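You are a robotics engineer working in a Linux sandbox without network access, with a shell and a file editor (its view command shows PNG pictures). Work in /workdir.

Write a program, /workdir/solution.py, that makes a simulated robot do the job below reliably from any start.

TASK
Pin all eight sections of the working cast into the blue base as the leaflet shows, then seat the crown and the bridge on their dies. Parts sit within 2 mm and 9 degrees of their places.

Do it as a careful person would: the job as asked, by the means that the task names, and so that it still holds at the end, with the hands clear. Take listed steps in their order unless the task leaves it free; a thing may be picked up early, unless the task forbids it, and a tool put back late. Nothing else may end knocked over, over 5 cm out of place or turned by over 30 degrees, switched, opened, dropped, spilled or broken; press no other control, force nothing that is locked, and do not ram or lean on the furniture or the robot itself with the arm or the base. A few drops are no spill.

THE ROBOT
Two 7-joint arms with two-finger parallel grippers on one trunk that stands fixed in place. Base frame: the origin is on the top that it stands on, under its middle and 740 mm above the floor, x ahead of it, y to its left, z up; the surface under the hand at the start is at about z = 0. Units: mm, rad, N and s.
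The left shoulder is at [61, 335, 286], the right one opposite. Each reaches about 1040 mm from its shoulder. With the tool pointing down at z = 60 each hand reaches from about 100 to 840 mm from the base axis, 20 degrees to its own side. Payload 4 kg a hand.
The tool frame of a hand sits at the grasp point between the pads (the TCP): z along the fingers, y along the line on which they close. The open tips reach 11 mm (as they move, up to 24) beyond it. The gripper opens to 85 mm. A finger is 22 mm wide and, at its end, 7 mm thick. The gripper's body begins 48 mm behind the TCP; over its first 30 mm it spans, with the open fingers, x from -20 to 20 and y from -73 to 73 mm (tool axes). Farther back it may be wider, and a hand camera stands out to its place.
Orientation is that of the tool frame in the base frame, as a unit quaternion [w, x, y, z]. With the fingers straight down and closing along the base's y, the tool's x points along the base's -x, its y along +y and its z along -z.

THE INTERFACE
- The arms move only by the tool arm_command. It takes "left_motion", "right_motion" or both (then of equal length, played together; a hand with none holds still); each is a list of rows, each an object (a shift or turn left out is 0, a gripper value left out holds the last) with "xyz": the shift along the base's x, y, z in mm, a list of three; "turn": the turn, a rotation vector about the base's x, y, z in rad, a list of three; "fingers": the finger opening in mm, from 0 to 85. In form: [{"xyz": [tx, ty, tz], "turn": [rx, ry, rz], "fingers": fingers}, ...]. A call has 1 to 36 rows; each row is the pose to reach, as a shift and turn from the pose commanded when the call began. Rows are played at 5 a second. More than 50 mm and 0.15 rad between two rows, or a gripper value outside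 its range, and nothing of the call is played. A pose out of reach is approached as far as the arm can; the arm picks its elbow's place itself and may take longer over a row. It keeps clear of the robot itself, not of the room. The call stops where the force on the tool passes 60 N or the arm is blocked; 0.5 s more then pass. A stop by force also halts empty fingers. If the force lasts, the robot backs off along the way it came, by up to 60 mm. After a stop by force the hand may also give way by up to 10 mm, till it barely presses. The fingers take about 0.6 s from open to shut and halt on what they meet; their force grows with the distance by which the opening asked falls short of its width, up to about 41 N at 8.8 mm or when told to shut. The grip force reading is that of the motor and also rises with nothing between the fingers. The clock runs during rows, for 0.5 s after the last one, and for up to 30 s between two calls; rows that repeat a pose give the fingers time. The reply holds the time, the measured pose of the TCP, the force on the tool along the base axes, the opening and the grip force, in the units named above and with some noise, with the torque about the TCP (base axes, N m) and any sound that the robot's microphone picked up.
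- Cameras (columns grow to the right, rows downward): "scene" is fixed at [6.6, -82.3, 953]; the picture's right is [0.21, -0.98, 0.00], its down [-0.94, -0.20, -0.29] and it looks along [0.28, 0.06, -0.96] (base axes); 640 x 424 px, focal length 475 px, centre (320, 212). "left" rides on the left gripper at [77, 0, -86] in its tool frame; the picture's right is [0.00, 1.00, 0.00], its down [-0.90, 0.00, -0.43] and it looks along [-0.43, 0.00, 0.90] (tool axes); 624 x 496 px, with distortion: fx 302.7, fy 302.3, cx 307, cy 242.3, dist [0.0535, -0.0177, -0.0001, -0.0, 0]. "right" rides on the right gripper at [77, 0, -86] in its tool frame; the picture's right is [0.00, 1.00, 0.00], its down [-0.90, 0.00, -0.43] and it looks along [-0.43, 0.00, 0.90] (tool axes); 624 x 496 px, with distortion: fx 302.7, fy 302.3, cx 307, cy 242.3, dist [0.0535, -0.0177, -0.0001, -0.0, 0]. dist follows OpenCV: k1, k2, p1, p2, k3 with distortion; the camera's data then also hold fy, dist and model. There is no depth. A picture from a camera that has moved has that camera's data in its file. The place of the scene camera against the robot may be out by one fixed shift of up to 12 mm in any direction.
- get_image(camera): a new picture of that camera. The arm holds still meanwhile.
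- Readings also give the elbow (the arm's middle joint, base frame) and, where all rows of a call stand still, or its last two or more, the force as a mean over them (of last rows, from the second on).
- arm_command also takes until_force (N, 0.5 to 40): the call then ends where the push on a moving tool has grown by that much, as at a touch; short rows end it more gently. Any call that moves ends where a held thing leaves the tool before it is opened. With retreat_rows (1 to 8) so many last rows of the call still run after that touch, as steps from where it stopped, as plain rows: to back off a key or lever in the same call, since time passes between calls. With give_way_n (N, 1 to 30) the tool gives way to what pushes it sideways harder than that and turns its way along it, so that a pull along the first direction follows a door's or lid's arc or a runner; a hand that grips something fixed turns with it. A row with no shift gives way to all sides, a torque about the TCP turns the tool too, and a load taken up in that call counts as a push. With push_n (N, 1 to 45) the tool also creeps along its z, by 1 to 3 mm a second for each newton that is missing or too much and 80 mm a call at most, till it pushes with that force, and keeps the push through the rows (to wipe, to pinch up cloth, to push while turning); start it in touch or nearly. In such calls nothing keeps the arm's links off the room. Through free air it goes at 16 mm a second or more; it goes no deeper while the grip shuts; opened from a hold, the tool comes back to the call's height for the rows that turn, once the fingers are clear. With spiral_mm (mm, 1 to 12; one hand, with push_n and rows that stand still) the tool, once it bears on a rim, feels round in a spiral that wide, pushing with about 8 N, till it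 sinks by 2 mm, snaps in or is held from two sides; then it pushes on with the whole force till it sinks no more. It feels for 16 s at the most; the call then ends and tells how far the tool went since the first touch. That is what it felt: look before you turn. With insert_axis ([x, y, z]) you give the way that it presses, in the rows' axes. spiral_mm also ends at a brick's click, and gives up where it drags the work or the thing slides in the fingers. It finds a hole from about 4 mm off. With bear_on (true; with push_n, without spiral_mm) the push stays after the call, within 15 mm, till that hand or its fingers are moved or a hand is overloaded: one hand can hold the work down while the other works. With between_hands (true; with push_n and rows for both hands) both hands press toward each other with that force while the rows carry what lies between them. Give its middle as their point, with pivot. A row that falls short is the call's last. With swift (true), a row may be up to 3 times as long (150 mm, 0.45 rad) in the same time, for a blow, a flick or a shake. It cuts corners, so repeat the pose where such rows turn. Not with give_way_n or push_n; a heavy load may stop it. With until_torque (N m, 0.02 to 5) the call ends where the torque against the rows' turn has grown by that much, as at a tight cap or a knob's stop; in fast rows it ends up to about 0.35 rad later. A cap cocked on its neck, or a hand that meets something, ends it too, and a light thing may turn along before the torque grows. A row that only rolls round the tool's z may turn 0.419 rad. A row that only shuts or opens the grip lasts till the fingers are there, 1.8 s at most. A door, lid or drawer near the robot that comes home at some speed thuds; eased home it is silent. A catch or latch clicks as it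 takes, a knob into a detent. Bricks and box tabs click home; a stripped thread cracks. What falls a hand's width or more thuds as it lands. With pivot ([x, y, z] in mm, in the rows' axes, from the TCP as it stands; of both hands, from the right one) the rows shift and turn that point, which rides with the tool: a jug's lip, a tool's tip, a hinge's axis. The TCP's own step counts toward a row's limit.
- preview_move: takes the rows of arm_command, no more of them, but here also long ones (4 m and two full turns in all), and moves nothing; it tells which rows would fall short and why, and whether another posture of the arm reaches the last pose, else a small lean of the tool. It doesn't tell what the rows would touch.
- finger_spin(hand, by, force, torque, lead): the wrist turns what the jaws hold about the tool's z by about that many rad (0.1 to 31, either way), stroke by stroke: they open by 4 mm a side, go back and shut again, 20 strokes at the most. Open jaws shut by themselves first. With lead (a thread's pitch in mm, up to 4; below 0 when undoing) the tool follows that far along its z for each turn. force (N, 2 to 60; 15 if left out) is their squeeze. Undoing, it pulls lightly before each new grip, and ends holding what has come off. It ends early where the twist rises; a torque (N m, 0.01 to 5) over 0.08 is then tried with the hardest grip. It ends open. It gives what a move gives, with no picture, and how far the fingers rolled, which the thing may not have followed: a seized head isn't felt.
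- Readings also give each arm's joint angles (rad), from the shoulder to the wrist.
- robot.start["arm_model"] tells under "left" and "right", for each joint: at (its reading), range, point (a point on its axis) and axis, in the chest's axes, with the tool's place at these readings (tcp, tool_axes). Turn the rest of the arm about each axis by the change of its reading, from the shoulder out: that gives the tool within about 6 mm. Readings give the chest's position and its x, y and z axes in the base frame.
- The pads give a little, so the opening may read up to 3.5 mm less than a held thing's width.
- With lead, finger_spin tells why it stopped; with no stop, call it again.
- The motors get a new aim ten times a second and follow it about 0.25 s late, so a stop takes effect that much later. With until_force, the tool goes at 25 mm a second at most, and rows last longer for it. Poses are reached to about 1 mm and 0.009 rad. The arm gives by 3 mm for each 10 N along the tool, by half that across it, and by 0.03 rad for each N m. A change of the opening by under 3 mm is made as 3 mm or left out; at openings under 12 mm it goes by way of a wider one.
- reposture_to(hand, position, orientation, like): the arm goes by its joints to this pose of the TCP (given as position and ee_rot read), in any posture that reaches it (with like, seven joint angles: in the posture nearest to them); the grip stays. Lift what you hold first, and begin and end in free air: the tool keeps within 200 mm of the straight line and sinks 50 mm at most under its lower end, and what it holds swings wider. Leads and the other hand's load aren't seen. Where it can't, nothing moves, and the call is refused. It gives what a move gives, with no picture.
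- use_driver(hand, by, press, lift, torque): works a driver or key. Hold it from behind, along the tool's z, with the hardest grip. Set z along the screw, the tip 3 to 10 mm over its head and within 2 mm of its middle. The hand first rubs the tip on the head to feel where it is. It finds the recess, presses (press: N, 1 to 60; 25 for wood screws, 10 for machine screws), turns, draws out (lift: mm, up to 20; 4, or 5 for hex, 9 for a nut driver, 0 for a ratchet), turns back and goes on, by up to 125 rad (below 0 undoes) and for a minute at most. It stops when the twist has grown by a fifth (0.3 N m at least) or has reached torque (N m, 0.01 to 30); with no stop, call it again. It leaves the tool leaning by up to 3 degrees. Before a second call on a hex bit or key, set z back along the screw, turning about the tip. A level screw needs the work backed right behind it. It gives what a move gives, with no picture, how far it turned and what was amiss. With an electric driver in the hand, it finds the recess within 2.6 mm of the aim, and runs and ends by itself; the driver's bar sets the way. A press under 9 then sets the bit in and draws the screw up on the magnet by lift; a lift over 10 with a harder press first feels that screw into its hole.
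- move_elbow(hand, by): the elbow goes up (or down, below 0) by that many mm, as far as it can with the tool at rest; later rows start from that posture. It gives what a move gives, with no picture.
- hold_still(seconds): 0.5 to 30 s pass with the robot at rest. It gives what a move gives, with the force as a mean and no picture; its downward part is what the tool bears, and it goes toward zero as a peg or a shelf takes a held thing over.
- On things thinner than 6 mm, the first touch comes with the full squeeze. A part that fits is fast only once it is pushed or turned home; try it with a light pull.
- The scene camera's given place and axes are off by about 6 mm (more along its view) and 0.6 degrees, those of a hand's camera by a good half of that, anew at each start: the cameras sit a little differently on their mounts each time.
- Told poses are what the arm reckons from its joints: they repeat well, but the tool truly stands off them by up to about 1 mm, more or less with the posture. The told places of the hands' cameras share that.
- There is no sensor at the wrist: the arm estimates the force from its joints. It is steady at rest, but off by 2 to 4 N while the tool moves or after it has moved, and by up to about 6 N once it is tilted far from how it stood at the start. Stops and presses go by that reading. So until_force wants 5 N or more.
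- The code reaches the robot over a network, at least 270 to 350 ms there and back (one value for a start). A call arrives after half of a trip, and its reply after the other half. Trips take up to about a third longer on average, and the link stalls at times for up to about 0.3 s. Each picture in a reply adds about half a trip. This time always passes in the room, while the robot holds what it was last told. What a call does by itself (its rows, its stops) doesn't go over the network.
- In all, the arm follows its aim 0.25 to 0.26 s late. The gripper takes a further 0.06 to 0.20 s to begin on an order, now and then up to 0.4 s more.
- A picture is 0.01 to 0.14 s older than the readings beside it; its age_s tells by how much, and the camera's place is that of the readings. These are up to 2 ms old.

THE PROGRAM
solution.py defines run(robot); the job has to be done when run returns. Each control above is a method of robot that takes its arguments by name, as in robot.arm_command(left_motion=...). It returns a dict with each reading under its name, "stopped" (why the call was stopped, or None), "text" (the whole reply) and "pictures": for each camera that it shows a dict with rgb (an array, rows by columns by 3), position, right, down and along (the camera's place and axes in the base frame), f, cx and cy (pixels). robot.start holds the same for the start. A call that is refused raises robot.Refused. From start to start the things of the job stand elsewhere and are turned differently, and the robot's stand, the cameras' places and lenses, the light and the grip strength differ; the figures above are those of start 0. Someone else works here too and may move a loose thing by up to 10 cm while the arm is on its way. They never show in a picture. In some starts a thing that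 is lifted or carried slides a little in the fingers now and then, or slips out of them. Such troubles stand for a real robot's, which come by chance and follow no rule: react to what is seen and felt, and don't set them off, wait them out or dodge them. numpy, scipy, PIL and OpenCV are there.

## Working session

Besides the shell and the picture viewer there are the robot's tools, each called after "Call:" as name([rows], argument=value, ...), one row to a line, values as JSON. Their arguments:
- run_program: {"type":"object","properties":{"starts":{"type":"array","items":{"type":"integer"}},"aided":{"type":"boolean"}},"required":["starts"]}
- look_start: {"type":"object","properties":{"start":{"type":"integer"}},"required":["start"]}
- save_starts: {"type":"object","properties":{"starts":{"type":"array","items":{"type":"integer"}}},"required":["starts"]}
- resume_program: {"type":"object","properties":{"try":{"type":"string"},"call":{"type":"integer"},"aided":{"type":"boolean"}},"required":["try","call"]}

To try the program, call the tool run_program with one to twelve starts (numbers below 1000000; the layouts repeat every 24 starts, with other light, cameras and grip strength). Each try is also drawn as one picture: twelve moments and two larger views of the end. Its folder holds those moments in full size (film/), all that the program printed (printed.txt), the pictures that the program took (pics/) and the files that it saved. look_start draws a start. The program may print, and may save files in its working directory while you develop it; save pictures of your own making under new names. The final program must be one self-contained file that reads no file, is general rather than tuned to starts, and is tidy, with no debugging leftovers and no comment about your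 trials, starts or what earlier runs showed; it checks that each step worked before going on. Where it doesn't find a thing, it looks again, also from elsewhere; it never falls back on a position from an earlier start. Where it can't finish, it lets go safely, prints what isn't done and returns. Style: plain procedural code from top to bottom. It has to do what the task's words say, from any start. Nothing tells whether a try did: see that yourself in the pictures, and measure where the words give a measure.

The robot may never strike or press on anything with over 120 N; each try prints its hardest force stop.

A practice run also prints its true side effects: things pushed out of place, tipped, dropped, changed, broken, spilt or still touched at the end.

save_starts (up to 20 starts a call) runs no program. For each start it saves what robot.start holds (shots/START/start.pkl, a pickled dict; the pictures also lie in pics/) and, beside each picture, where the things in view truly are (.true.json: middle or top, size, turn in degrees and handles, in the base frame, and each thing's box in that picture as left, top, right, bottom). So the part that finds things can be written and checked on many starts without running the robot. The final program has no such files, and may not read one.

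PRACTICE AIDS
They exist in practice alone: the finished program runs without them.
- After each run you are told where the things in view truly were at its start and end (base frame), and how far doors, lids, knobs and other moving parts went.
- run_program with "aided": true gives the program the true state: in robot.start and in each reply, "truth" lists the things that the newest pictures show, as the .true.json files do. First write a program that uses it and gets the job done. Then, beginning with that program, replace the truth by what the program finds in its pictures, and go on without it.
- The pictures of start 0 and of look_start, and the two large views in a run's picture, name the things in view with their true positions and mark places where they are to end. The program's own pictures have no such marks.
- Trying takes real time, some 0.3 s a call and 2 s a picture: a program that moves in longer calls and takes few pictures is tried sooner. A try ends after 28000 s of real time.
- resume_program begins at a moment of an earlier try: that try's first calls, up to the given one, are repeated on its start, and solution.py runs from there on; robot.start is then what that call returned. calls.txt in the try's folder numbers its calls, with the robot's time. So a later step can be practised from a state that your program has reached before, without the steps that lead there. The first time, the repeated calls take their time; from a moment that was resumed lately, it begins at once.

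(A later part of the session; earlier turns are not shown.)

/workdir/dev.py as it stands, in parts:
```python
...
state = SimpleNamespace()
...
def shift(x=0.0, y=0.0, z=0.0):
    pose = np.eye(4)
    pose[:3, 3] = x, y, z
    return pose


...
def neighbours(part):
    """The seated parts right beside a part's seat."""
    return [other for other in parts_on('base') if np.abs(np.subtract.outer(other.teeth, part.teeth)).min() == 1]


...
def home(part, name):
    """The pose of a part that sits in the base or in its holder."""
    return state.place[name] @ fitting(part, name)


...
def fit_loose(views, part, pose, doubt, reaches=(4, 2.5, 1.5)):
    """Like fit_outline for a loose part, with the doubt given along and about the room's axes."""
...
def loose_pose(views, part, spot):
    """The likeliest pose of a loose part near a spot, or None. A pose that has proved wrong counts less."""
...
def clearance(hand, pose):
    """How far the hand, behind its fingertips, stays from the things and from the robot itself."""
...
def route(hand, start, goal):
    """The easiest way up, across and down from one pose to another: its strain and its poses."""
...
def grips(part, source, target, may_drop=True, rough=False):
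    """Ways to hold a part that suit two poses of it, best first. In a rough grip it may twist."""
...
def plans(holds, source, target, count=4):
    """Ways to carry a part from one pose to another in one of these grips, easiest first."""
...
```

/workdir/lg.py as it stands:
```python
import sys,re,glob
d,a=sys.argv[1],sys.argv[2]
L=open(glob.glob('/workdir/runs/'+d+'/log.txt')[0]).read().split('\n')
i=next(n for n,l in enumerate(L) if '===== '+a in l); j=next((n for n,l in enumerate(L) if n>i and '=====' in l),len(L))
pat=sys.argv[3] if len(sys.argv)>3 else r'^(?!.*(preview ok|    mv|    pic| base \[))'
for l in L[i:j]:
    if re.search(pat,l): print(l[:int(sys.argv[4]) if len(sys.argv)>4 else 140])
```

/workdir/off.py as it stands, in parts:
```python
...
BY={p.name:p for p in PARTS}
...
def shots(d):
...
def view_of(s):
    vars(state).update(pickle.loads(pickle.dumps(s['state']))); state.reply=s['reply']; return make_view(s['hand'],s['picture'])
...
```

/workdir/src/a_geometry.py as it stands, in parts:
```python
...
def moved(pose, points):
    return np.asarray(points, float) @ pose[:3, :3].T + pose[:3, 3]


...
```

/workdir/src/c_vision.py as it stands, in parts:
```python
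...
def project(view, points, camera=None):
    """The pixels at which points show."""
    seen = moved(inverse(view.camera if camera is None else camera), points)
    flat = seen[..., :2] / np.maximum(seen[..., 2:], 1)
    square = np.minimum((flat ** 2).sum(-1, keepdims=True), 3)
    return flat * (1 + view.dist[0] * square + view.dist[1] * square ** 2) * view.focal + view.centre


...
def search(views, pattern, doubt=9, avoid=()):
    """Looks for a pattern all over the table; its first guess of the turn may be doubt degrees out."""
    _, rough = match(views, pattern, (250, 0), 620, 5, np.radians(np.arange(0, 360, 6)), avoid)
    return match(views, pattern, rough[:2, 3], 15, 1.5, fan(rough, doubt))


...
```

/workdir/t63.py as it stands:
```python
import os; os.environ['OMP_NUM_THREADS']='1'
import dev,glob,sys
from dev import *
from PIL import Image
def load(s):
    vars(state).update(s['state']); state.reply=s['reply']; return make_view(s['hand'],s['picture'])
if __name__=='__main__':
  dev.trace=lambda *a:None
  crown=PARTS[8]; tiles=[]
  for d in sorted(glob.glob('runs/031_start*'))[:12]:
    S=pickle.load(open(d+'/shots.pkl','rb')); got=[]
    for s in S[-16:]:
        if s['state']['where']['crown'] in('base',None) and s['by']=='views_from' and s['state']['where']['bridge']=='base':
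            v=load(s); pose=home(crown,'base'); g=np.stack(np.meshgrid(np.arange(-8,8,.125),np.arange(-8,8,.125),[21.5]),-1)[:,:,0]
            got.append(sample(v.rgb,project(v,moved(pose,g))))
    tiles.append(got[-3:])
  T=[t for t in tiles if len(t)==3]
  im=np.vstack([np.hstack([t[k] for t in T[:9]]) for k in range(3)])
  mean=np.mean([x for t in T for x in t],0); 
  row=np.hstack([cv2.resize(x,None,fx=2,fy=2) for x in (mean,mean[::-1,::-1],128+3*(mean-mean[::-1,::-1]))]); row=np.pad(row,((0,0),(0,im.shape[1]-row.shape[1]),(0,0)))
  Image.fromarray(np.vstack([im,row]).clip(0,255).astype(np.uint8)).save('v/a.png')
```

```bash
cd /workdir && cat > t75.py <<'E'
from t63 import *
dev.trace=lambda *a:None
S=pickle.load(open('runs/037_start105/shots.pkl','rb')); t=[]
for n,p in [(82,None),(83,None),(84,(252,-170,72)),(85,(252,-170,72)),(86,(252,-170,72)),(87,(252,-170,72)),(91,(252,-170,72)),(92,(252,-170,72)),(93,(252,-170,72)),(99,(347,248,5)),(100,(347,248,5)),(101,(347,248,5))]:
    s=S[n]; v=load(s); c=project(v,np.array([p if p else moved(v.tool,(0,0,22))],float))[0]
    im=cv2.resize(cv2.getRectSubPix(s['picture']['rgb'],(100,100),tuple(map(float,c))),None,fx=3,fy=3,interpolation=cv2.INTER_CUBIC)
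    cv2.putText(im,f'#{n}',(4,14),0,.5,(255,0,0),1); t.append(im)
Image.fromarray(np.vstack([np.hstack(t[i:i+4]) for i in (0,4,8)])).save('v/a.png')
E
OMP_NUM_THREADS=1 python t75.py; python - <<'E'
import glob,re,collections
# grip forces and closing times per start
for f in sorted(glob.glob('/workdir/runs/03[17]*/log.txt')):
    L=[l for l in open(f) if '    mv' in l]
    P=[(float(l[:7]),)+re.search(r'gap ([\d.]+) ([\d.]+)',l).groups() for l in L]
    g=[(round(float(b[2])),round(b[0]-a[0])) for a,b in zip(P,P[1:]) if float(a[2])<1.8 and float(b[2])>3 and float(b[1])>5]
    print(f[14:26],' '.join(f'{x}'+('*' if t>3 else '') for x,t in g))
E
```

```text
031_start64/ 20 21 17 18 16 21 17 16 17 20 18
031_start65/ 16 16 17 18 17 17 16 16 18 19 18
031_start66/ 18 19 21 18 19 19 20 19 19 18 18
031_start67/ 19 17 20 19 18 18 19 18 18 19
031_start68/ 22 22 6* 21 21 5 22 6* 5* 4* 6* 7* 22 7* 7*
031_start69/ 18 20 19 18 17 19 19 19 20 18 16
031_start70/ 5* 6* 22 22 4* 21 6* 5* 22 8 7*
031_start71/ 16 16 18 18 16 16 16 16 16 16
031_start73/ 22 21 22 22 5 6* 22 5* 21 7 5
031_start74/ 18 19 20 18 18 19 18 19 15 18
031_start75/ 16 20 20 17 20 20 20 21 20 19 18
031_start79/ 19 16 16 18 18 16 16 17 15 18 17
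037_start101 6 6* 6 5 7* 6 7* 7* 8* 8*
037_start102 16 16 17 18 19 16 17 16 16 19 18
037_start103 17 20 18 21 17 21 18 18 19 19 17 17 20 20 20 19 18 16
037_start104 18 18 16 19 18 18 19 18 17 18
037_start105 20 6 20 5 5* 4* 6* 19 5* 5* 6* 6* 5* 19 6* 5*
037_start106 18 18 16 18 18 18 18 18 16 19
037_start107 16 16 18 16 16 16 16 16 16 16
037_start108 16 17 18 19 17 16 17 16 18 18
037_start109 18 18 16 18 18 18 18 19 16 19
037_start110 16 15 16 18 18 15 16 16 17 18 17
037_start111 19 19 18 18 18 19 19 19 18 17
037_start112 21 16 17 16 16 17 16 16 16 21 17
```

View /workdir/v/a.png

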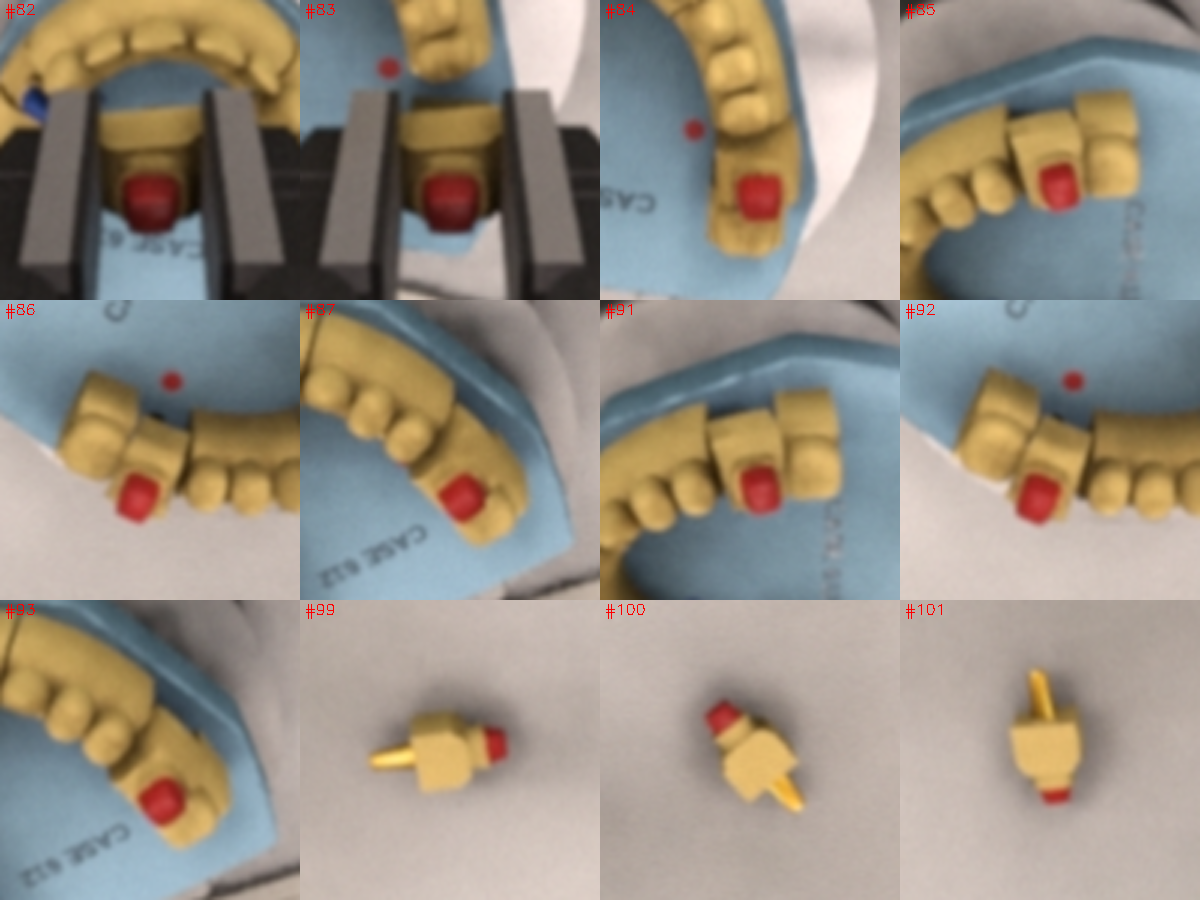

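```bash
cd /workdir && python - <<'E'
import glob,re
n=0
for f in sorted(glob.glob('runs/02[3-9]*/log.txt')+glob.glob('runs/03*/log.txt')):
    for blk in open(f).read().split('===== ')[1:]:
        name=blk.split('\n')[0]; L=blk.split('\n')
        for i,l in enumerate(L):
            if re.search('LOST|HOOK|LOOSE|FELL',l): break
            if ' sitting ' in l: n+=0
            if 'NOT SEATED' in l:
                left=[x for x in L[:i] if ' LEFT ' in x]; s=[x for x in L[:i] if ' sitting ' in x]; lo=[x for x in L[i:] if 'LOOSE' in x]
                print(f[5:17],name,left[-1].split(name)[1][:22] if left else '',s[-1].split(name)[1],lo[0][7:70] if lo else 'no loose'); break
E
python lg.py 037_start103 'three-tooth' '^(?!.*(preview ok| base \[|spot|pic))' 150 | cut -c1-150 | awk '/LOOSE 0.61/{f=1} f' | head -24
```

```text
037_start105 red die  [-0.  0.] 5.7 [-0.06   4 [0.18 0.23 0.2  0.2  0.27] LOOSE 0.49 (array([ 252.2, -168.8,   74.4]), 177, -162)
 724.5 LOOSE 0.61 (array([ 207.3, -448.7,   12.2]), 90, 21)
 724.5 plan 6.18 left [-0.53 -0.02 -0.85] [15.36  0.19 23.5 ] 15.6 2.8000000000000003
 733.3     mv r [ 230.5 -469.1  379.9] [ 0.  -0.1 -0.1] F [-0.6, 0.6, -1.2] gap 85.1 0.2  
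 748.0     mv r [ 279.9 -659.8  379.9] [-0.1  0.2 -0.1] F [-0.8, -0.8, -1.5] gap 85.1 0.0  
 755.3     mv l [ 157.4 -181.1  379.3] [-0.5 -0.4 -0.7] F [1.7, 0.8, -1.9] gap 24.9 0.1  
 760.5     mv l [ 200.7 -404.9  109.4] [-0.2  0.1  0.2] F [0.5, -0.3, -2.0] gap 24.9 0.0  
 762.2     mv l [ 200.9 -404.7  109.6] [0.1 0.2 0.3] F [0.7, -0.2, -2.0] gap 70.0 0.1  
 762.2 refit [-1.34  0.95 -0.14] 0.61
 764.6     mv l [ 200.9 -404.7  109.5] [0.1 0.2 0.2] F [0.6, -0.3, -2.0] gap 24.1 0.1  
 765.9     mv l [ 199.5 -404.1  104.1] [-0.1 -0.1 -0.2] F [0.5, 1.8, -0.2] gap 24.1 0.0  
 769.1     mv l [ 200.2 -404.4   44.8] [ 0.6 -0.4 -0.3] F [1.3, -1.5, -0.5] gap 24.1 0.1  
 769.1 refit [ 0.16 -0.04  0.12] 0.6
 770.9     mv l [ 200.7 -407.9   42.3] [-0.   0.3 -0.4] F [-1.6, 0.1, 1.5] gap 24.1 0.0  
 773.1     mv l [ 205.5 -434.4   26.8] [-0.3 -0.  -0. ] F [-1.5, 0.8, 0.9] gap 24.1 0.1  
 774.4     mv l [ 206.  -434.7   26.9] [ 0.2 -0.3  0.1] F [0.7, -1.3, 0.9] gap 17.9 0.0  
 775.8     mv l [ 205.9 -434.6   26.6] [ 0.1 -0.2 -0.2] F [0.5, -1.3, 2.6] gap 15.1 18.2  
 777.8     mv l [ 201.7 -413.2   44. ] [0.  0.1 0.4] F [0.5, -1.3, -0.9] gap 15.1 18.2  
 782.2     mv l [ 202.1 -413.7   26.7] [ 0.4 -0.4  3.9] F [0.5, 0.1, 1.2] gap 15.1 17.7 TOUCH 
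 783.7     mv l [ 202.  -413.5   26.4] [ 0.3 -0.2 -0.3] F [0.5, 0.0, 0.4] gap 16.5 0.1  
 785.0     mv l [ 202.  -413.5   26.4] [ 0.3 -0.2 -0.3] F [0.4, 0.0, 0.4] gap 21.6 0.1  
 786.6     mv l [ 195.2 -378.9   47.1] [ 0.1  0.6 -0. ] F [-0.6, 2.6, 0.4] gap 21.6 0.0  
 788.7     mv l [ 188.2 -340.   185.3] [  30.9 -159.2 -194.7] F [-0.3, -0.8, -0.4] gap 21.6 0.1  
 790.9     mv r [ 241.9 -452.7  379.5] [-0.1  0.8 -0.5] F [-0.4, -1.3, -0.4] gap 85.1 0.1  
 793.5     mv r [ 201.8 -426.8  243.6] [-0.2 -0.4 -0.6] F [0.2, 0.1, -1.6] gap 85.1 0.0  
```

```bash
cd /workdir && cat > t76.py <<'E'
from off import *
import dev,re
dev.trace=lambda *a:None
S=pickle.load(open('runs/037_start103/shots.pkl','rb'))
n=next(i for i,s in enumerate(S) if abs(s['reply']['clock']-769.1)<.2); print(n,S[n]['by'])
part=BY['three-tooth section']
views=[view_of(s) for s in S[48:51]]; src=loose_pose(views,part,np.array([207.3,-448.7,12.2]))
v=view_of(S[n]); src,_=fit_loose([v],part,src,(1,1,.6,.01,.01,.02))
print(state.where[part.name],neighbours(part) and 1,state.laid and 1,len(state.refused['left']))
for name in part.holder,'base':
    tgt=home(part,name); P=plans(grips(part,src,tgt),src,tgt)
    for p in P[:3]:
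        g=src@p.grip; goal=shift(z=44)@tgt@p.grip; l=shift(z=4)@g
        print(name,round(p.cost,2),p.hand,g[:3,3].round(),[round(route(p.hand,a,b)[0],2) for a in (g,l,l@shift(z=-25)) for b in (p.path[-1],goal)],[q[:3,3].round().tolist() for q in p.path][:3], round(clearance(p.hand,l@shift(z=-25)),1))
E
OMP_NUM_THREADS=1 python t76.py
```

```text
52 grasp
None [] 1 0
base 5.58 left [ 206. -435.   27.] [np.float64(1.12), inf, np.float64(1.12), inf, np.float64(1.12), inf] [[206.0, -435.0, 92.0], [224.0, -404.0, 136.0], [240.0, -374.0, 136.0]] 30.4
```

```bash
cd /workdir; ls; wc -l src/*.py; cat build.py
```

```text
ba0.py
ba1.py
ba2.py
ba3.py
ba4.pkl
ba4.py
ba5.py
base_fit.pkl
base_rect.pkl
build.py
cases.pkl
crop.py
cs.py
dev.py
dots0.pkl
e1.py
e10.py
e11.py
e12.py
e2.py
e3.py
e4.py
e5.py
e6.py
e7.py
e8.py
e9.py
ed.py
edge0.py
err.py
exp
fake.py
falls.pkl
falls.py
falls_fit.pkl
gaps.py
h0.py
h1.py
hviews.pkl
layouts.pkl
lg.py
lib0.py
lib1.py
lib2.py
mkcases.py
mkresume.py
mksurvey.py
model0.py
mont.py
off.py
old
pics
rec.py
runs
sheet.py
shots
slots.py
solution.py
src
start0
summ.py
survey.pkl
t1.py
t10.py
t11.py
t12.py
t13.py
t14.py
t15.py
t16.py
t17.py
t18.py
t19.py
t2.py
t20.py
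t21.py
t22.py
t23.py
t24.py
t25.py
t26.py
t27.py
t28.py
t29.py
t3.py
t30.py
t31.py
t32.py
t33.py
t4.py
t40.py
t41.py
t42.py
t43.py
t44.py
t45.py
t46.py
t47.py
t48.py
t49.py
t5.py
t50.py
t51.py
t52.py
t53.py
t54.py
t55.py
t56.py
t57.py
t58.py
t59.py
t6.py
t60.py
t61.py
t62.py
t63.py
t64.py
t65.py
t7.py
t70.py
t71.py
t72.py
t73.py
t74.py
t75.py
t76.py
t8.py
t9.py
v
vh.py
vh2.py
vis0.py
  114 src/a_geometry.py
  206 src/b_things.py
  388 src/c_vision.py
  147 src/c_z_loose.py
  262 src/d_motion.py
  184 src/e_job.py
  560 src/f_job.py
   31 src/z_dev.py
 1892 total
import sys,glob
dev='final' not in sys.argv
s='\n\n\n'.join(open(f).read().strip('\n') for f in sorted(glob.glob('/workdir/src/*.py')) if dev or 'z_dev' not in f)+'\n'
if not dev: s=''.join(l for l in s.splitlines(True) if not l.strip().startswith(('trace(','trace_move(')))
if dev: open('/workdir/dev.py','w').write(s)
for a in sys.argv[1:]:
    if a.endswith('.py'): s+='\n'+open(a).read()
open('/workdir/solution.py','w').write(s)
```

```bash
cd /workdir; cat src/d_motion.py
```

```text
# ---------------------------------------------------------------- the arms

HANDS = 'left', 'right'
SIDE = {'left': 1, 'right': -1}
DOWN = np.diag([-1.0, 1, -1, 1])
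LOW = 92  # at this height a hand and its load clear a holder
CARRY = 136  # at this height a hand and its load clear the cast
HIGH = 380  # above everything on the table

# Balls (x, y, z, radius) in the tool's frame: those that cover the hand behind its fingertips,
# and the fuller ones that the robot keeps clear of itself.
HAND_BALLS = np.array([(0, 24, -25, 17), (0, -24, -25, 17), (0, 38, -62, 26), (0, -38, -62, 26),
                       (0, 0, -100, 42), (-45, 0, -105, 26), (82, 0, -98, 24), (62, 0, -160, 36),
                       (0, 0, -160, 46), (0, 0, -230, 50), (0, 0, -310, 60)], float)
GUARD_BALLS = np.array([(0, 32, -36, 47), (0, -32, -36, 47), (0, 0, -91, 44), (-46, 0, -109, 21), (87, 0, -95, 16),
                        (52, 0, -156, 47), (0, 0, -154, 47), (0, 0, -231, 36), (0, 0, -328, 41)], float)


def robot_rods(hand):
    """Rods (one end, other end, radius) for the camera mast, the other, parked arm, the columns and the mast's foot."""
    other = -330 * SIDE[hand]
    rods = [((-3, 0, 39), (-181, 0, 948), 23), ((60, other, 286), (105, 1.2 * other, 700), 63)]
    for y in 330, -330:
        rods += [((60, y, 0), (60, y, 150), 41), ((60, y, 190), (60, y, 286), 64)]
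    return rods + [((2, 0, 0), (2, 0, 60), 30)]


def tool(hand):
    """The measured pose of a hand."""
    pose = shift(*state.reply[hand + '_position'])
    pose[:3, :3] = Rotation.from_quat(np.roll(state.reply[hand + '_ee_rot'], -1)).as_matrix()
    return pose


def finger_gap(hand):
    return state.reply[hand + '_finger_gap']


def solve_arm(hand, goal):
    """Joint angles that reach a pose with the elbow straight up, or None."""
    upper, fore, side = 421.0, 314.5, SIDE[hand]
    x, y, z = moved(goal, (0, 0, -309.5)) - (60, 330 * side, 286)
    bend = (x * x + y * y + z * z - upper ** 2 - fore ** 2) / (2 * upper * fore)
    if abs(bend) > 0.99:
        return None
    elbow, bearing = np.arccos(bend), np.arctan2(y, x)
    shoulder = np.arctan2(np.hypot(x, y), z) - np.arctan2(fore * np.sin(elbow), upper + fore * bend)
    wrist = (turn(z=bearing) @ turn(y=shoulder + elbow)).T @ goal
    way = 1 if abs(np.arctan2(wrist[1, 2], wrist[0, 2])) < 2 else -1
    return np.array([-side * bearing, shoulder, 0, elbow,
                     side * np.arctan2(way * wrist[1, 2], way * wrist[0, 2]),
                     way * np.arccos(wrist[2, 2].clip(-1, 1)),
                     side * np.arctan2(-way * wrist[2, 1], way * wrist[2, 0])])


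def map_obstacles(without=None):
    """Gathers points on all that stands on the work place, for the tests of clearance."""
    points = [moved(state.place[name], SKIN[name]) for name in SKIN]
    points += [moved(state.place['leaflet'], LEAFLET_FOOT), moved(state.place['base'], FENCE)]
    points += [moved(home(part, name), part.skin) for name in SKIN for part in parts_on(name) if part is not without]
    state.obstacles = KDTree(np.vstack(points))


def clearance(hand, pose):
    """How far the hand, behind its fingertips, stays from the things and from the robot itself."""
    balls = moved(pose, HAND_BALLS[:, :3])
    on_leaflet = moved(inverse(state.place['leaflet']), balls)
    off_leaflet = np.max([on_leaflet @ (0, -np.cos(LEAFLET_LEAN), np.sin(LEAFLET_LEAN)),
                          np.abs(on_leaflet[:, 0]) - 210, balls[:, 2] - 255], 0) - 15
    off_things = state.obstacles.query(balls, distance_upper_bound=80)[0]
    room = np.min([balls[:, 2] - 2, off_leaflet, off_things - 2] - HAND_BALLS[:, 3])
    balls = moved(pose, GUARD_BALLS[:, :3])
    for one, other, radius in robot_rods(hand):
        rod = np.subtract(other, one)
        nearest = one + np.clip((balls - one) @ rod / (rod @ rod), 0, 1)[:, None] * rod
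        room = min(room, np.min(np.linalg.norm(balls - nearest, axis=1) - radius - GUARD_BALLS[:, 3]))
    return room


def strain(hand, path):
    """How near a path comes to obstacles and joint limits: 0 is easy, infinity impossible."""
    worst, before = 0.0, None
    limits = state.limits[hand]
    for pose in path:
        barred = any(distance(pose, other) < 15 and angle(pose, other) < 0.2 for other in state.refused[hand])
        room = 0 if barred else clearance(hand, pose)
        joints = solve_arm(hand, pose) if room > 0 else None
        if joints is None or (before is not None and np.abs(joints - before).max() > 2):
            return np.inf
        spare = np.minimum(joints - limits[:, 0], limits[:, 1] - joints)
        if spare.min() < 0.015:
            return np.inf
        tight = [1 - room / 12, 1 - spare[6] / 0.7, 1 - spare.min() / 0.06, 1 - joints[3] / 0.6]
        worst, before = max(worst, np.maximum(tight, 0).sum()), joints
    return worst


def heading(pose):
    """The turn of the line on which the fingers close."""
    return np.arctan2(pose[1, 1], pose[0, 1])


def crossing(first, last, swing, bow):
    """Poses on the way from one to another that swing round the upright by so much and bow aside by so much."""
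    way = (last - first)[:2, 3]
    aside = bow * np.array([-way[1], way[0]]) / (np.linalg.norm(way) + 1)
    last = last.copy()
    last[:3, :3] = turn(z=-swing)[:3, :3] @ last[:3, :3]
    path = []
    for share in np.linspace(0, 1, 3 + 3 * bool(bow) + int(abs(swing) / 0.8 + distance(first, last) / 90)):
        path.append(shift(*aside * np.sin(np.pi * share)) @ between(first, last, share))
        path[-1][:3, :3] = turn(z=share * swing)[:3, :3] @ path[-1][:3, :3]
    return path


def route(hand, start, goal):
    """The easiest way up, across and down from one pose to another: its strain and its poses."""
    best = np.inf, None
    short = wrapped(heading(goal) - heading(start))
    for z, bow in (CARRY, 0), (200, 0), (CARRY, 45), (CARRY, -45), (260, 0), (200, 60), (200, -60):
        detour = (z - CARRY) / 200 + abs(bow) / 120
        z = max(z, min(start[2, 3], goal[2, 3]))
        for swing in short, short - 2 * np.pi * np.sign(short):
            if best[0] > detour + 0.3:
                path = crossing(at_height(start, z), at_height(goal, z), swing, bow) + [goal]
                if bow:
                    path[0], path[-2] = (at_height(pose, max(pose[2, 3], LOW)) for pose in (start, goal))
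                best = min(best, (detour + strain(hand, [start] + path), path), key=lambda item: item[0])
    return best


def as_row(start, pose, gap=None):
    """The row that takes a hand to a pose in a call that begins at start."""
    row = {'xyz': (pose - start)[:3, 3].tolist(), 'turn': rotation_vector(pose @ inverse(start)).tolist()}
    return row if gap is None else dict(row, fingers=float(gap))


def send(hand, poses, gap=None, **options):
    """Plays poses as one call. Gives why the call stopped early, or None."""
    rows = [as_row(state.aim[hand], pose, gap) for pose in poses]
    state.reply = state.robot.arm_command(**{hand + '_motion': rows}, **options)
    state.aim[hand] = poses[-1]
    trace_move(hand, poses[-1])
    return state.reply['stopped']


def steps_to(start, goal, step):
    """Poses on the straight way to a goal, close enough together for rows."""
    count = max(distance(start, goal) / step, angle(start, goal) / 0.14)
    return [between(start, goal, share) for share in np.linspace(0, 1, 2 + int(count))[1:]]


def move(hand, path, step=40):
    """Moves through free air along a list of poses. Tells whether the hand got there."""
    poses = [state.aim[hand]]
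    for pose in path:
        if not np.allclose(pose, poses[-1], atol=0.005):
            poses += steps_to(poses[-1], pose, step)
    poses = poses[1:] + [path[-1]]
    stopped = None
    while poses and not stopped:
        stopped, poses = send(hand, poses[:21]), poses[21:]
    miss = distance(tool(hand), path[-1])
    # Small misses are the joints' play and average out; large ones mean that the aim has changed.
    state.aim[hand] = tool(hand) if stopped or miss > 1.5 else between(path[-1], tool(hand), 0.3)
    return not stopped and miss < 6 and angle(tool(hand), path[-1]) < 0.04


def lower(hand, goal, force=7, step=2.0):
    """Goes straight on to a pose but stops at a touch. Gives the length of the way that is left."""
    start = state.aim[hand]
    length = distance(start, goal)
    stopped = send(hand, steps_to(start, goal, max(step, length / 34)), until_force=force)
    way = (goal - start)[:3, 3] / length
    left = (goal - tool(hand))[:3, 3] @ way
    if stopped:
        state.aim[hand] = shift(*-left * way) @ goal
    return left


def fingers(hand, gap):
    """Asks for an opening of the fingers."""
    if abs(gap - state.asked[hand]) > 0.1:
        state.asked[hand] = gap
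        send(hand, [state.aim[hand]], gap)


def holding(hand):
    """Whether a part is between the fingers. A grip that has gone slack is first tightened."""
    while state.loaded and finger_gap(hand) < state.asked[hand] + 1.3:
        state.loaded = state.asked[hand] > 3
        fingers(hand, max(min(state.asked[hand], finger_gap(hand)) - 3.4, 0))
    return state.loaded


def in_reach(hand, path, gap=None, final=False):
    """Asks the robot whether it can follow a path from where the hand is.

    Poses that it refuses for its own body's sake, or when no better posture is left to try, are remembered.
    """
    rows = [as_row(state.aim[hand], pose, gap) for pose in path]
    try:
        text = state.robot.preview_move(**{hand + '_motion': rows})['text']
    except state.robot.Refused:
        trace('preview refused', len(rows))
        return False
    trace('preview', text[:200] if 'fall short' in text else 'ok')
    if final or 'body' in text:
        for numbers in re.findall(r'fall short: row ([\d, ]+)', text):
            state.refused[hand] += [path[int(number) - 1] for number in re.findall(r'\d+', numbers)]
    return 'fall short' not in text


def aloft(hand, pose):
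    """An upright pose above everything, as nearly over a given one as the arm reaches."""
    shoulder = np.array([60, 330 * SIDE[hand]])
    out = pose[:2, 3] - shoulder
    place = shoulder + out * np.clip(np.linalg.norm(out), 220, 520) / np.linalg.norm(out)
    return level(*place, max(HIGH, pose[2, 3]), heading(pose) - np.pi / 2) @ DOWN


def swing_to(hand, goal):
    """Lifts the hand above everything, takes it across by its joints and lets it down to a pose."""
    if tool(hand)[2, 3] < HIGH - 30:
        here = state.aim[hand]
        move(hand, [at_height(here, max(CARRY, here[2, 3])), aloft(hand, here)])
    over = aloft(hand, goal)
    joints = solve_arm(hand, over)
    if joints is None or tool(hand)[2, 3] < HIGH - 45:
        return False
    try:
        state.reply = state.robot.reposture_to(
            hand=hand, position=over[:3, 3].tolist(), like=joints.tolist(),
            orientation=np.roll(Rotation.from_matrix(over[:3, :3]).as_quat(), 1).tolist())
    except state.robot.Refused:
        trace('refused', hand, over[:3, 3])
        return False
    arrived = not state.reply['stopped'] and distance(tool(hand), over) < 6
    state.aim[hand] = over if arrived else tool(hand)
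    trace_move(hand, over)
    if not arrived or np.allclose(goal, over):
        return arrived
    path = route(hand, over, goal)[1] if goal[2, 3] < HIGH else [goal]
    return bool(path) and in_reach(hand, path, final=True) and move(hand, path)


def park(hand):
    """Takes a hand up and out to its own side."""
    if SIDE[hand] * tool(hand)[1, 3] < 600:
        swing_to(hand, shift(280, 660 * SIDE[hand], HIGH) @ DOWN)


def travel(hand, goal, onward=(), gap=None):
    """Takes a hand to a pose from which it can follow an onward path, with the other hand out of the way."""
    park('left' if hand == 'right' else 'right')
    if state.aim[hand][2, 3] < HIGH - 30 or distance(state.aim[hand], aloft(hand, goal)) < 100:
        path = route(hand, state.aim[hand], goal)[1]
        if path and in_reach(hand, path + list(onward), gap) and move(hand, path):
            return True
    return swing_to(hand, goal) and (not onward or in_reach(hand, onward, gap, final=True))
```

```bash
cd /workdir; cat src/e_job.py
```

```text
# ---------------------------------------------------------------- the survey

def survey():
    """Finds the base, the leaflet and both holders from high up. Tells whether it did."""
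    views = []
    order = HANDS if tool('left')[1, 3] + tool('right')[1, 3] < 0 else HANDS[::-1]
    for x, y in (250, 170), (300, 330), (220, 150):
        for hand in order:
            over = shift(x, y * SIDE[hand], 420)
            if swing_to(hand, over @ DOWN):
                for lean in 0, 0.35:
                    move(hand, [over @ turn(y=lean) @ DOWN])
                    views.append(look(hand))
        if not views:
            continue
        found = {'base': search(views, base_pattern(), doubt=180), 'leaflet': search(views, leaflet_pattern())}
        holders = {name: search(views, holder_pattern(name)) for name in HOLDERS}
        surer, other = sorted(holders, key=lambda name: -holders[name][0])
        found[surer] = holders[surer]
        found[other] = search(views, holder_pattern(other), avoid=[holders[surer][1]])
        trace('survey', {k: (round(float(s), 2), p[:2, 3].round(), round(np.degrees(yaw_of(p)))) for k, (s, p) in found.items()})
        if min(score for score, _ in found.values()) > 0.4:
            state.place = {name: pose for name, (_, pose) in found.items()}
            state.place['base'] = at_height(state.place['base'], BASE_TOP)
            return True
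    return False


def stands(hand, point, count, rise=0):
    """Poses, well apart, from which the hand's camera has a clear view of a point."""
    poses = []
    for back, up in (0, 74), (0, 120), (70, 120), (0, 170), (140, 170):
        for yaw in np.radians(np.arange(0, 360, 30)) if len(poses) <= count else ():
            pose = level(*point[:2], max(point[2] + up + rise, up + 40), yaw) @ shift(x=-back) @ DOWN
            eye = (pose @ state.mount[hand])[:3, 3]
            blocked = not rise and any(hidden(point[None] + (0, 0, 1), eye, body)[0] for body in supports())
            if not blocked and strain(hand, [pose]) < 0.7:
                poses.append(pose)
    poses.sort(key=lambda pose: solve_arm(hand, pose)[6])
    return [poses[round(n)] for n in np.linspace(0, len(poses) - 1, min(count, len(poses)))]


def views_from(hand, poses):
    """Pictures taken with open fingers from those of some poses that the hand gets to."""
    views = []
    for pose in poses:
        if travel(hand, shift(z=max(CARRY - pose[2, 3], 0)) @ pose):
            fingers(hand, 85)
            if move(hand, [pose]):
                views.append(look(hand))
    return views


def calibrate(hand):
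    """Views the base from all round to learn how the hand's camera sits. Without that a hand isn't used."""
    for rise in 0, 45, 90:
        poses = stands(hand, state.place['base'][:3, 3], 4, rise)
        result = fit_camera(views_from(hand, [shift(z=110) @ pose for pose in poses[:1]] + poses))
        trace('calibration', hand, result and (result[0], result[1][:3, 3], np.degrees(yaw_of(result[1])), result[2]))
        if result and result[2] < 0.25:
            state.camera_fix[hand], state.place['base'] = result[:2]
            state.busy = hand
            return


def views_round(point, rise=0):
    """Pictures of a point from three sides, taken with the busy hand if it can, and lined up on the base."""
    map_obstacles()
    views = []
    for hand in sorted(state.camera_fix, key=lambda hand: hand != state.busy):
        poses = stands(hand, point, 3, rise)
        if len(views) < 2 and poses:
            views += views_from(hand, poses)
            state.busy = hand
    for view in views:
        view.camera = state.place['base'] @ inverse(base_seen(view)) @ view.camera
    return views


# ---------------------------------------------------------------- choosing a grip

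PLAY = 8  # the fingers open by this much more than a part's width
ASIDES = np.arange(-13.5, 13.6, 0.75)


def finger_depths(frame, middle, width):
    """How far along a frame's z open fingers can go before they touch, for each shift along its x."""
    near = state.obstacles.data[state.obstacles.query_ball_point(frame[:3, 3], 60)]
    table = np.c_[frame[:2, 3] + lattice(45, 45, 1.5), np.full(61 ** 2, -0.7)]
    x, y, z = moved(inverse(frame), np.vstack([near, table])).T
    out = np.abs(y - middle) - width / 2
    # The soft pads slide a little way past what they only brush; the fingers' backs slope outward.
    z = np.where(out > -0.3, z + 3 * np.maximum(1 - out, 0) + 2 * np.maximum(out - PLAY / 2 - 8, 0), np.inf)
    return np.array([z[np.abs(x - aside) < 11.6].min(initial=np.inf) for aside in ASIDES])


def flush(part, grip, width):
    """A grip turned about the part's upright so that both pads lie flat on what is between them, and its width."""
    x, _, z = moved(inverse(grip), part.skin).T
    inside = part.skin[(np.abs(x) < 11) & (z < tip_reach(width))]
    trials = [shift(*inside.mean(0)) @ turn(z=yaw) @ shift(*-inside.mean(0)) @ grip for yaw in SWIVELS]
    grip = min(trials, key=lambda trial: round(np.ptp(moved(inverse(trial), inside)[:, 1]), 1))
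    across = moved(inverse(grip), inside)[:, 1]
    return grip @ shift(y=(across.min() + across.max()) / 2), np.ptp(across)


def wobble(part, grip, width):
    """How much narrower a part gets between the pads by twisting a little. The squeeze would make it do so."""
    points = moved(inverse(grip), part.whole)
    points = points[(np.abs(points[:, 0]) < 11) & (points[:, 2] < tip_reach(width))]
    twisted = points @ loft((0.07, 0.07, 1, 0))[:, (0, 2, 1)].T / np.hypot(1, 0.07)
    return np.ptp(points[:, 1]) - np.ptp(twisted, axis=0).min()


def best_grip(part, frame, on_sides, source, target, may_drop):
    """The best place for the pads when the tool is turned like a frame of the part, or None.

    Pads that don't lie on its broad sides have to reach well past the points that they press.
    Where neighbours stop the fingers, the part is let go above its target and drops home.
    """
    points = moved(inverse(frame), part.skin if on_sides else part.whole)
    middle, width, _ = pinch(points)
    past = 1 + (part.kind == 'cap') if on_sides else 7
    widest = points[np.abs(points[:, 1] - middle) > width / 2 - 0.25]
    deepest = np.minimum(finger_depths(source @ frame, middle, width) - 2, widest[:, 2].max() + past)
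    options = []
    for drop in np.linspace(0, part.reach - 2.6, 4 if may_drop else 1):
        depths = finger_depths(shift(z=drop) @ target @ frame, middle, width) - (0 if drop else 1.5)
        for aside, depth in zip(ASIDES, np.minimum(deepest, depths)):
            y, span, area = pinch(points, aside, depth) if on_sides else pinch(points, aside, depth - 1, 9)
            if area > (10 if on_sides else 1) and abs(span - width) < 0.5:
                cost = 12 / np.sqrt(area + 3 * (not on_sides)) + 0.7 * drop / part.reach + 0.015 * abs(aside)
                options.append(SimpleNamespace(cost=cost, width=span, drop=drop,
                                               grip=frame @ shift(aside, y, depth - tip_reach(span))))
    best = None
    for option in sorted(options, key=lambda option: option.cost)[:60:3]:
        if best is None or option.cost < best.cost:
            if on_sides:
                option.grip, option.width = flush(part, option.grip, option.width)
            option.wobble = max(wobble(part, option.grip, option.width) - 0.2, 0)
            option.cost += 6 * option.wobble
            best = option if best is None or option.cost < best.cost else best
    return best


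def grips(part, source, target, may_drop=True, rough=False):
    """Ways to hold a part that suit two poses of it, best first. In a rough grip it may twist."""
    map_obstacles(without=part)
    lines = [(part.middle, 0, 8), (part.middle @ turn(z=np.pi / 2), 1, 8)]
    if rough:
        lines += [(inverse(source) @ level(*centre_of(part, source), yaw), 2, 16)
                  for yaw in np.radians(range(0, 180, 15))]
    found = []
    for line, extra, step in lines:
        for tilt in np.radians(range(-176, 177, step)):
            frame = line @ turn(y=tilt) @ DOWN
            leans = np.arccos([-(pose @ frame)[2, 2].clip(-1, 1) for pose in (source, target)])
            grip = best_grip(part, frame, not extra, source, target, may_drop) if leans.max() < 1.25 else None
            if grip and (rough or grip.wobble < 0.1):
                grip.cost += 2 * np.linalg.norm(leans) + extra
                found.append(grip)
    return sorted(found, key=lambda grip: grip.cost)


def plans(holds, source, target, count=4):
    """Ways to carry a part from one pose to another in one of these grips, easiest first."""
    found = []
    for hold in holds:
        if len(found) >= count and hold.cost > min(plan.cost for plan in found):
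            break
        for hand in state.camera_fix:
            for grip in hold.grip, hold.grip @ turn(z=np.pi):
                if all(np.isfinite(strain(hand, [pose @ grip])) for pose in (target, source)):
                    cost, path = route(hand, source @ grip, shift(z=hold.drop) @ target @ grip)
                    if path:
                        found.append(SimpleNamespace(cost=hold.cost + cost + 0.6 * (hand != state.busy), hand=hand,
                                                     grip=grip, width=hold.width, drop=hold.drop, path=path))
    return sorted(found, key=lambda plan: plan.cost)


def effort(holds, source, target):
    """The cost of the easiest plan; infinity if there is none."""
    return min([plan.cost for plan in plans(holds, source, target, 1)] + [np.inf])
```

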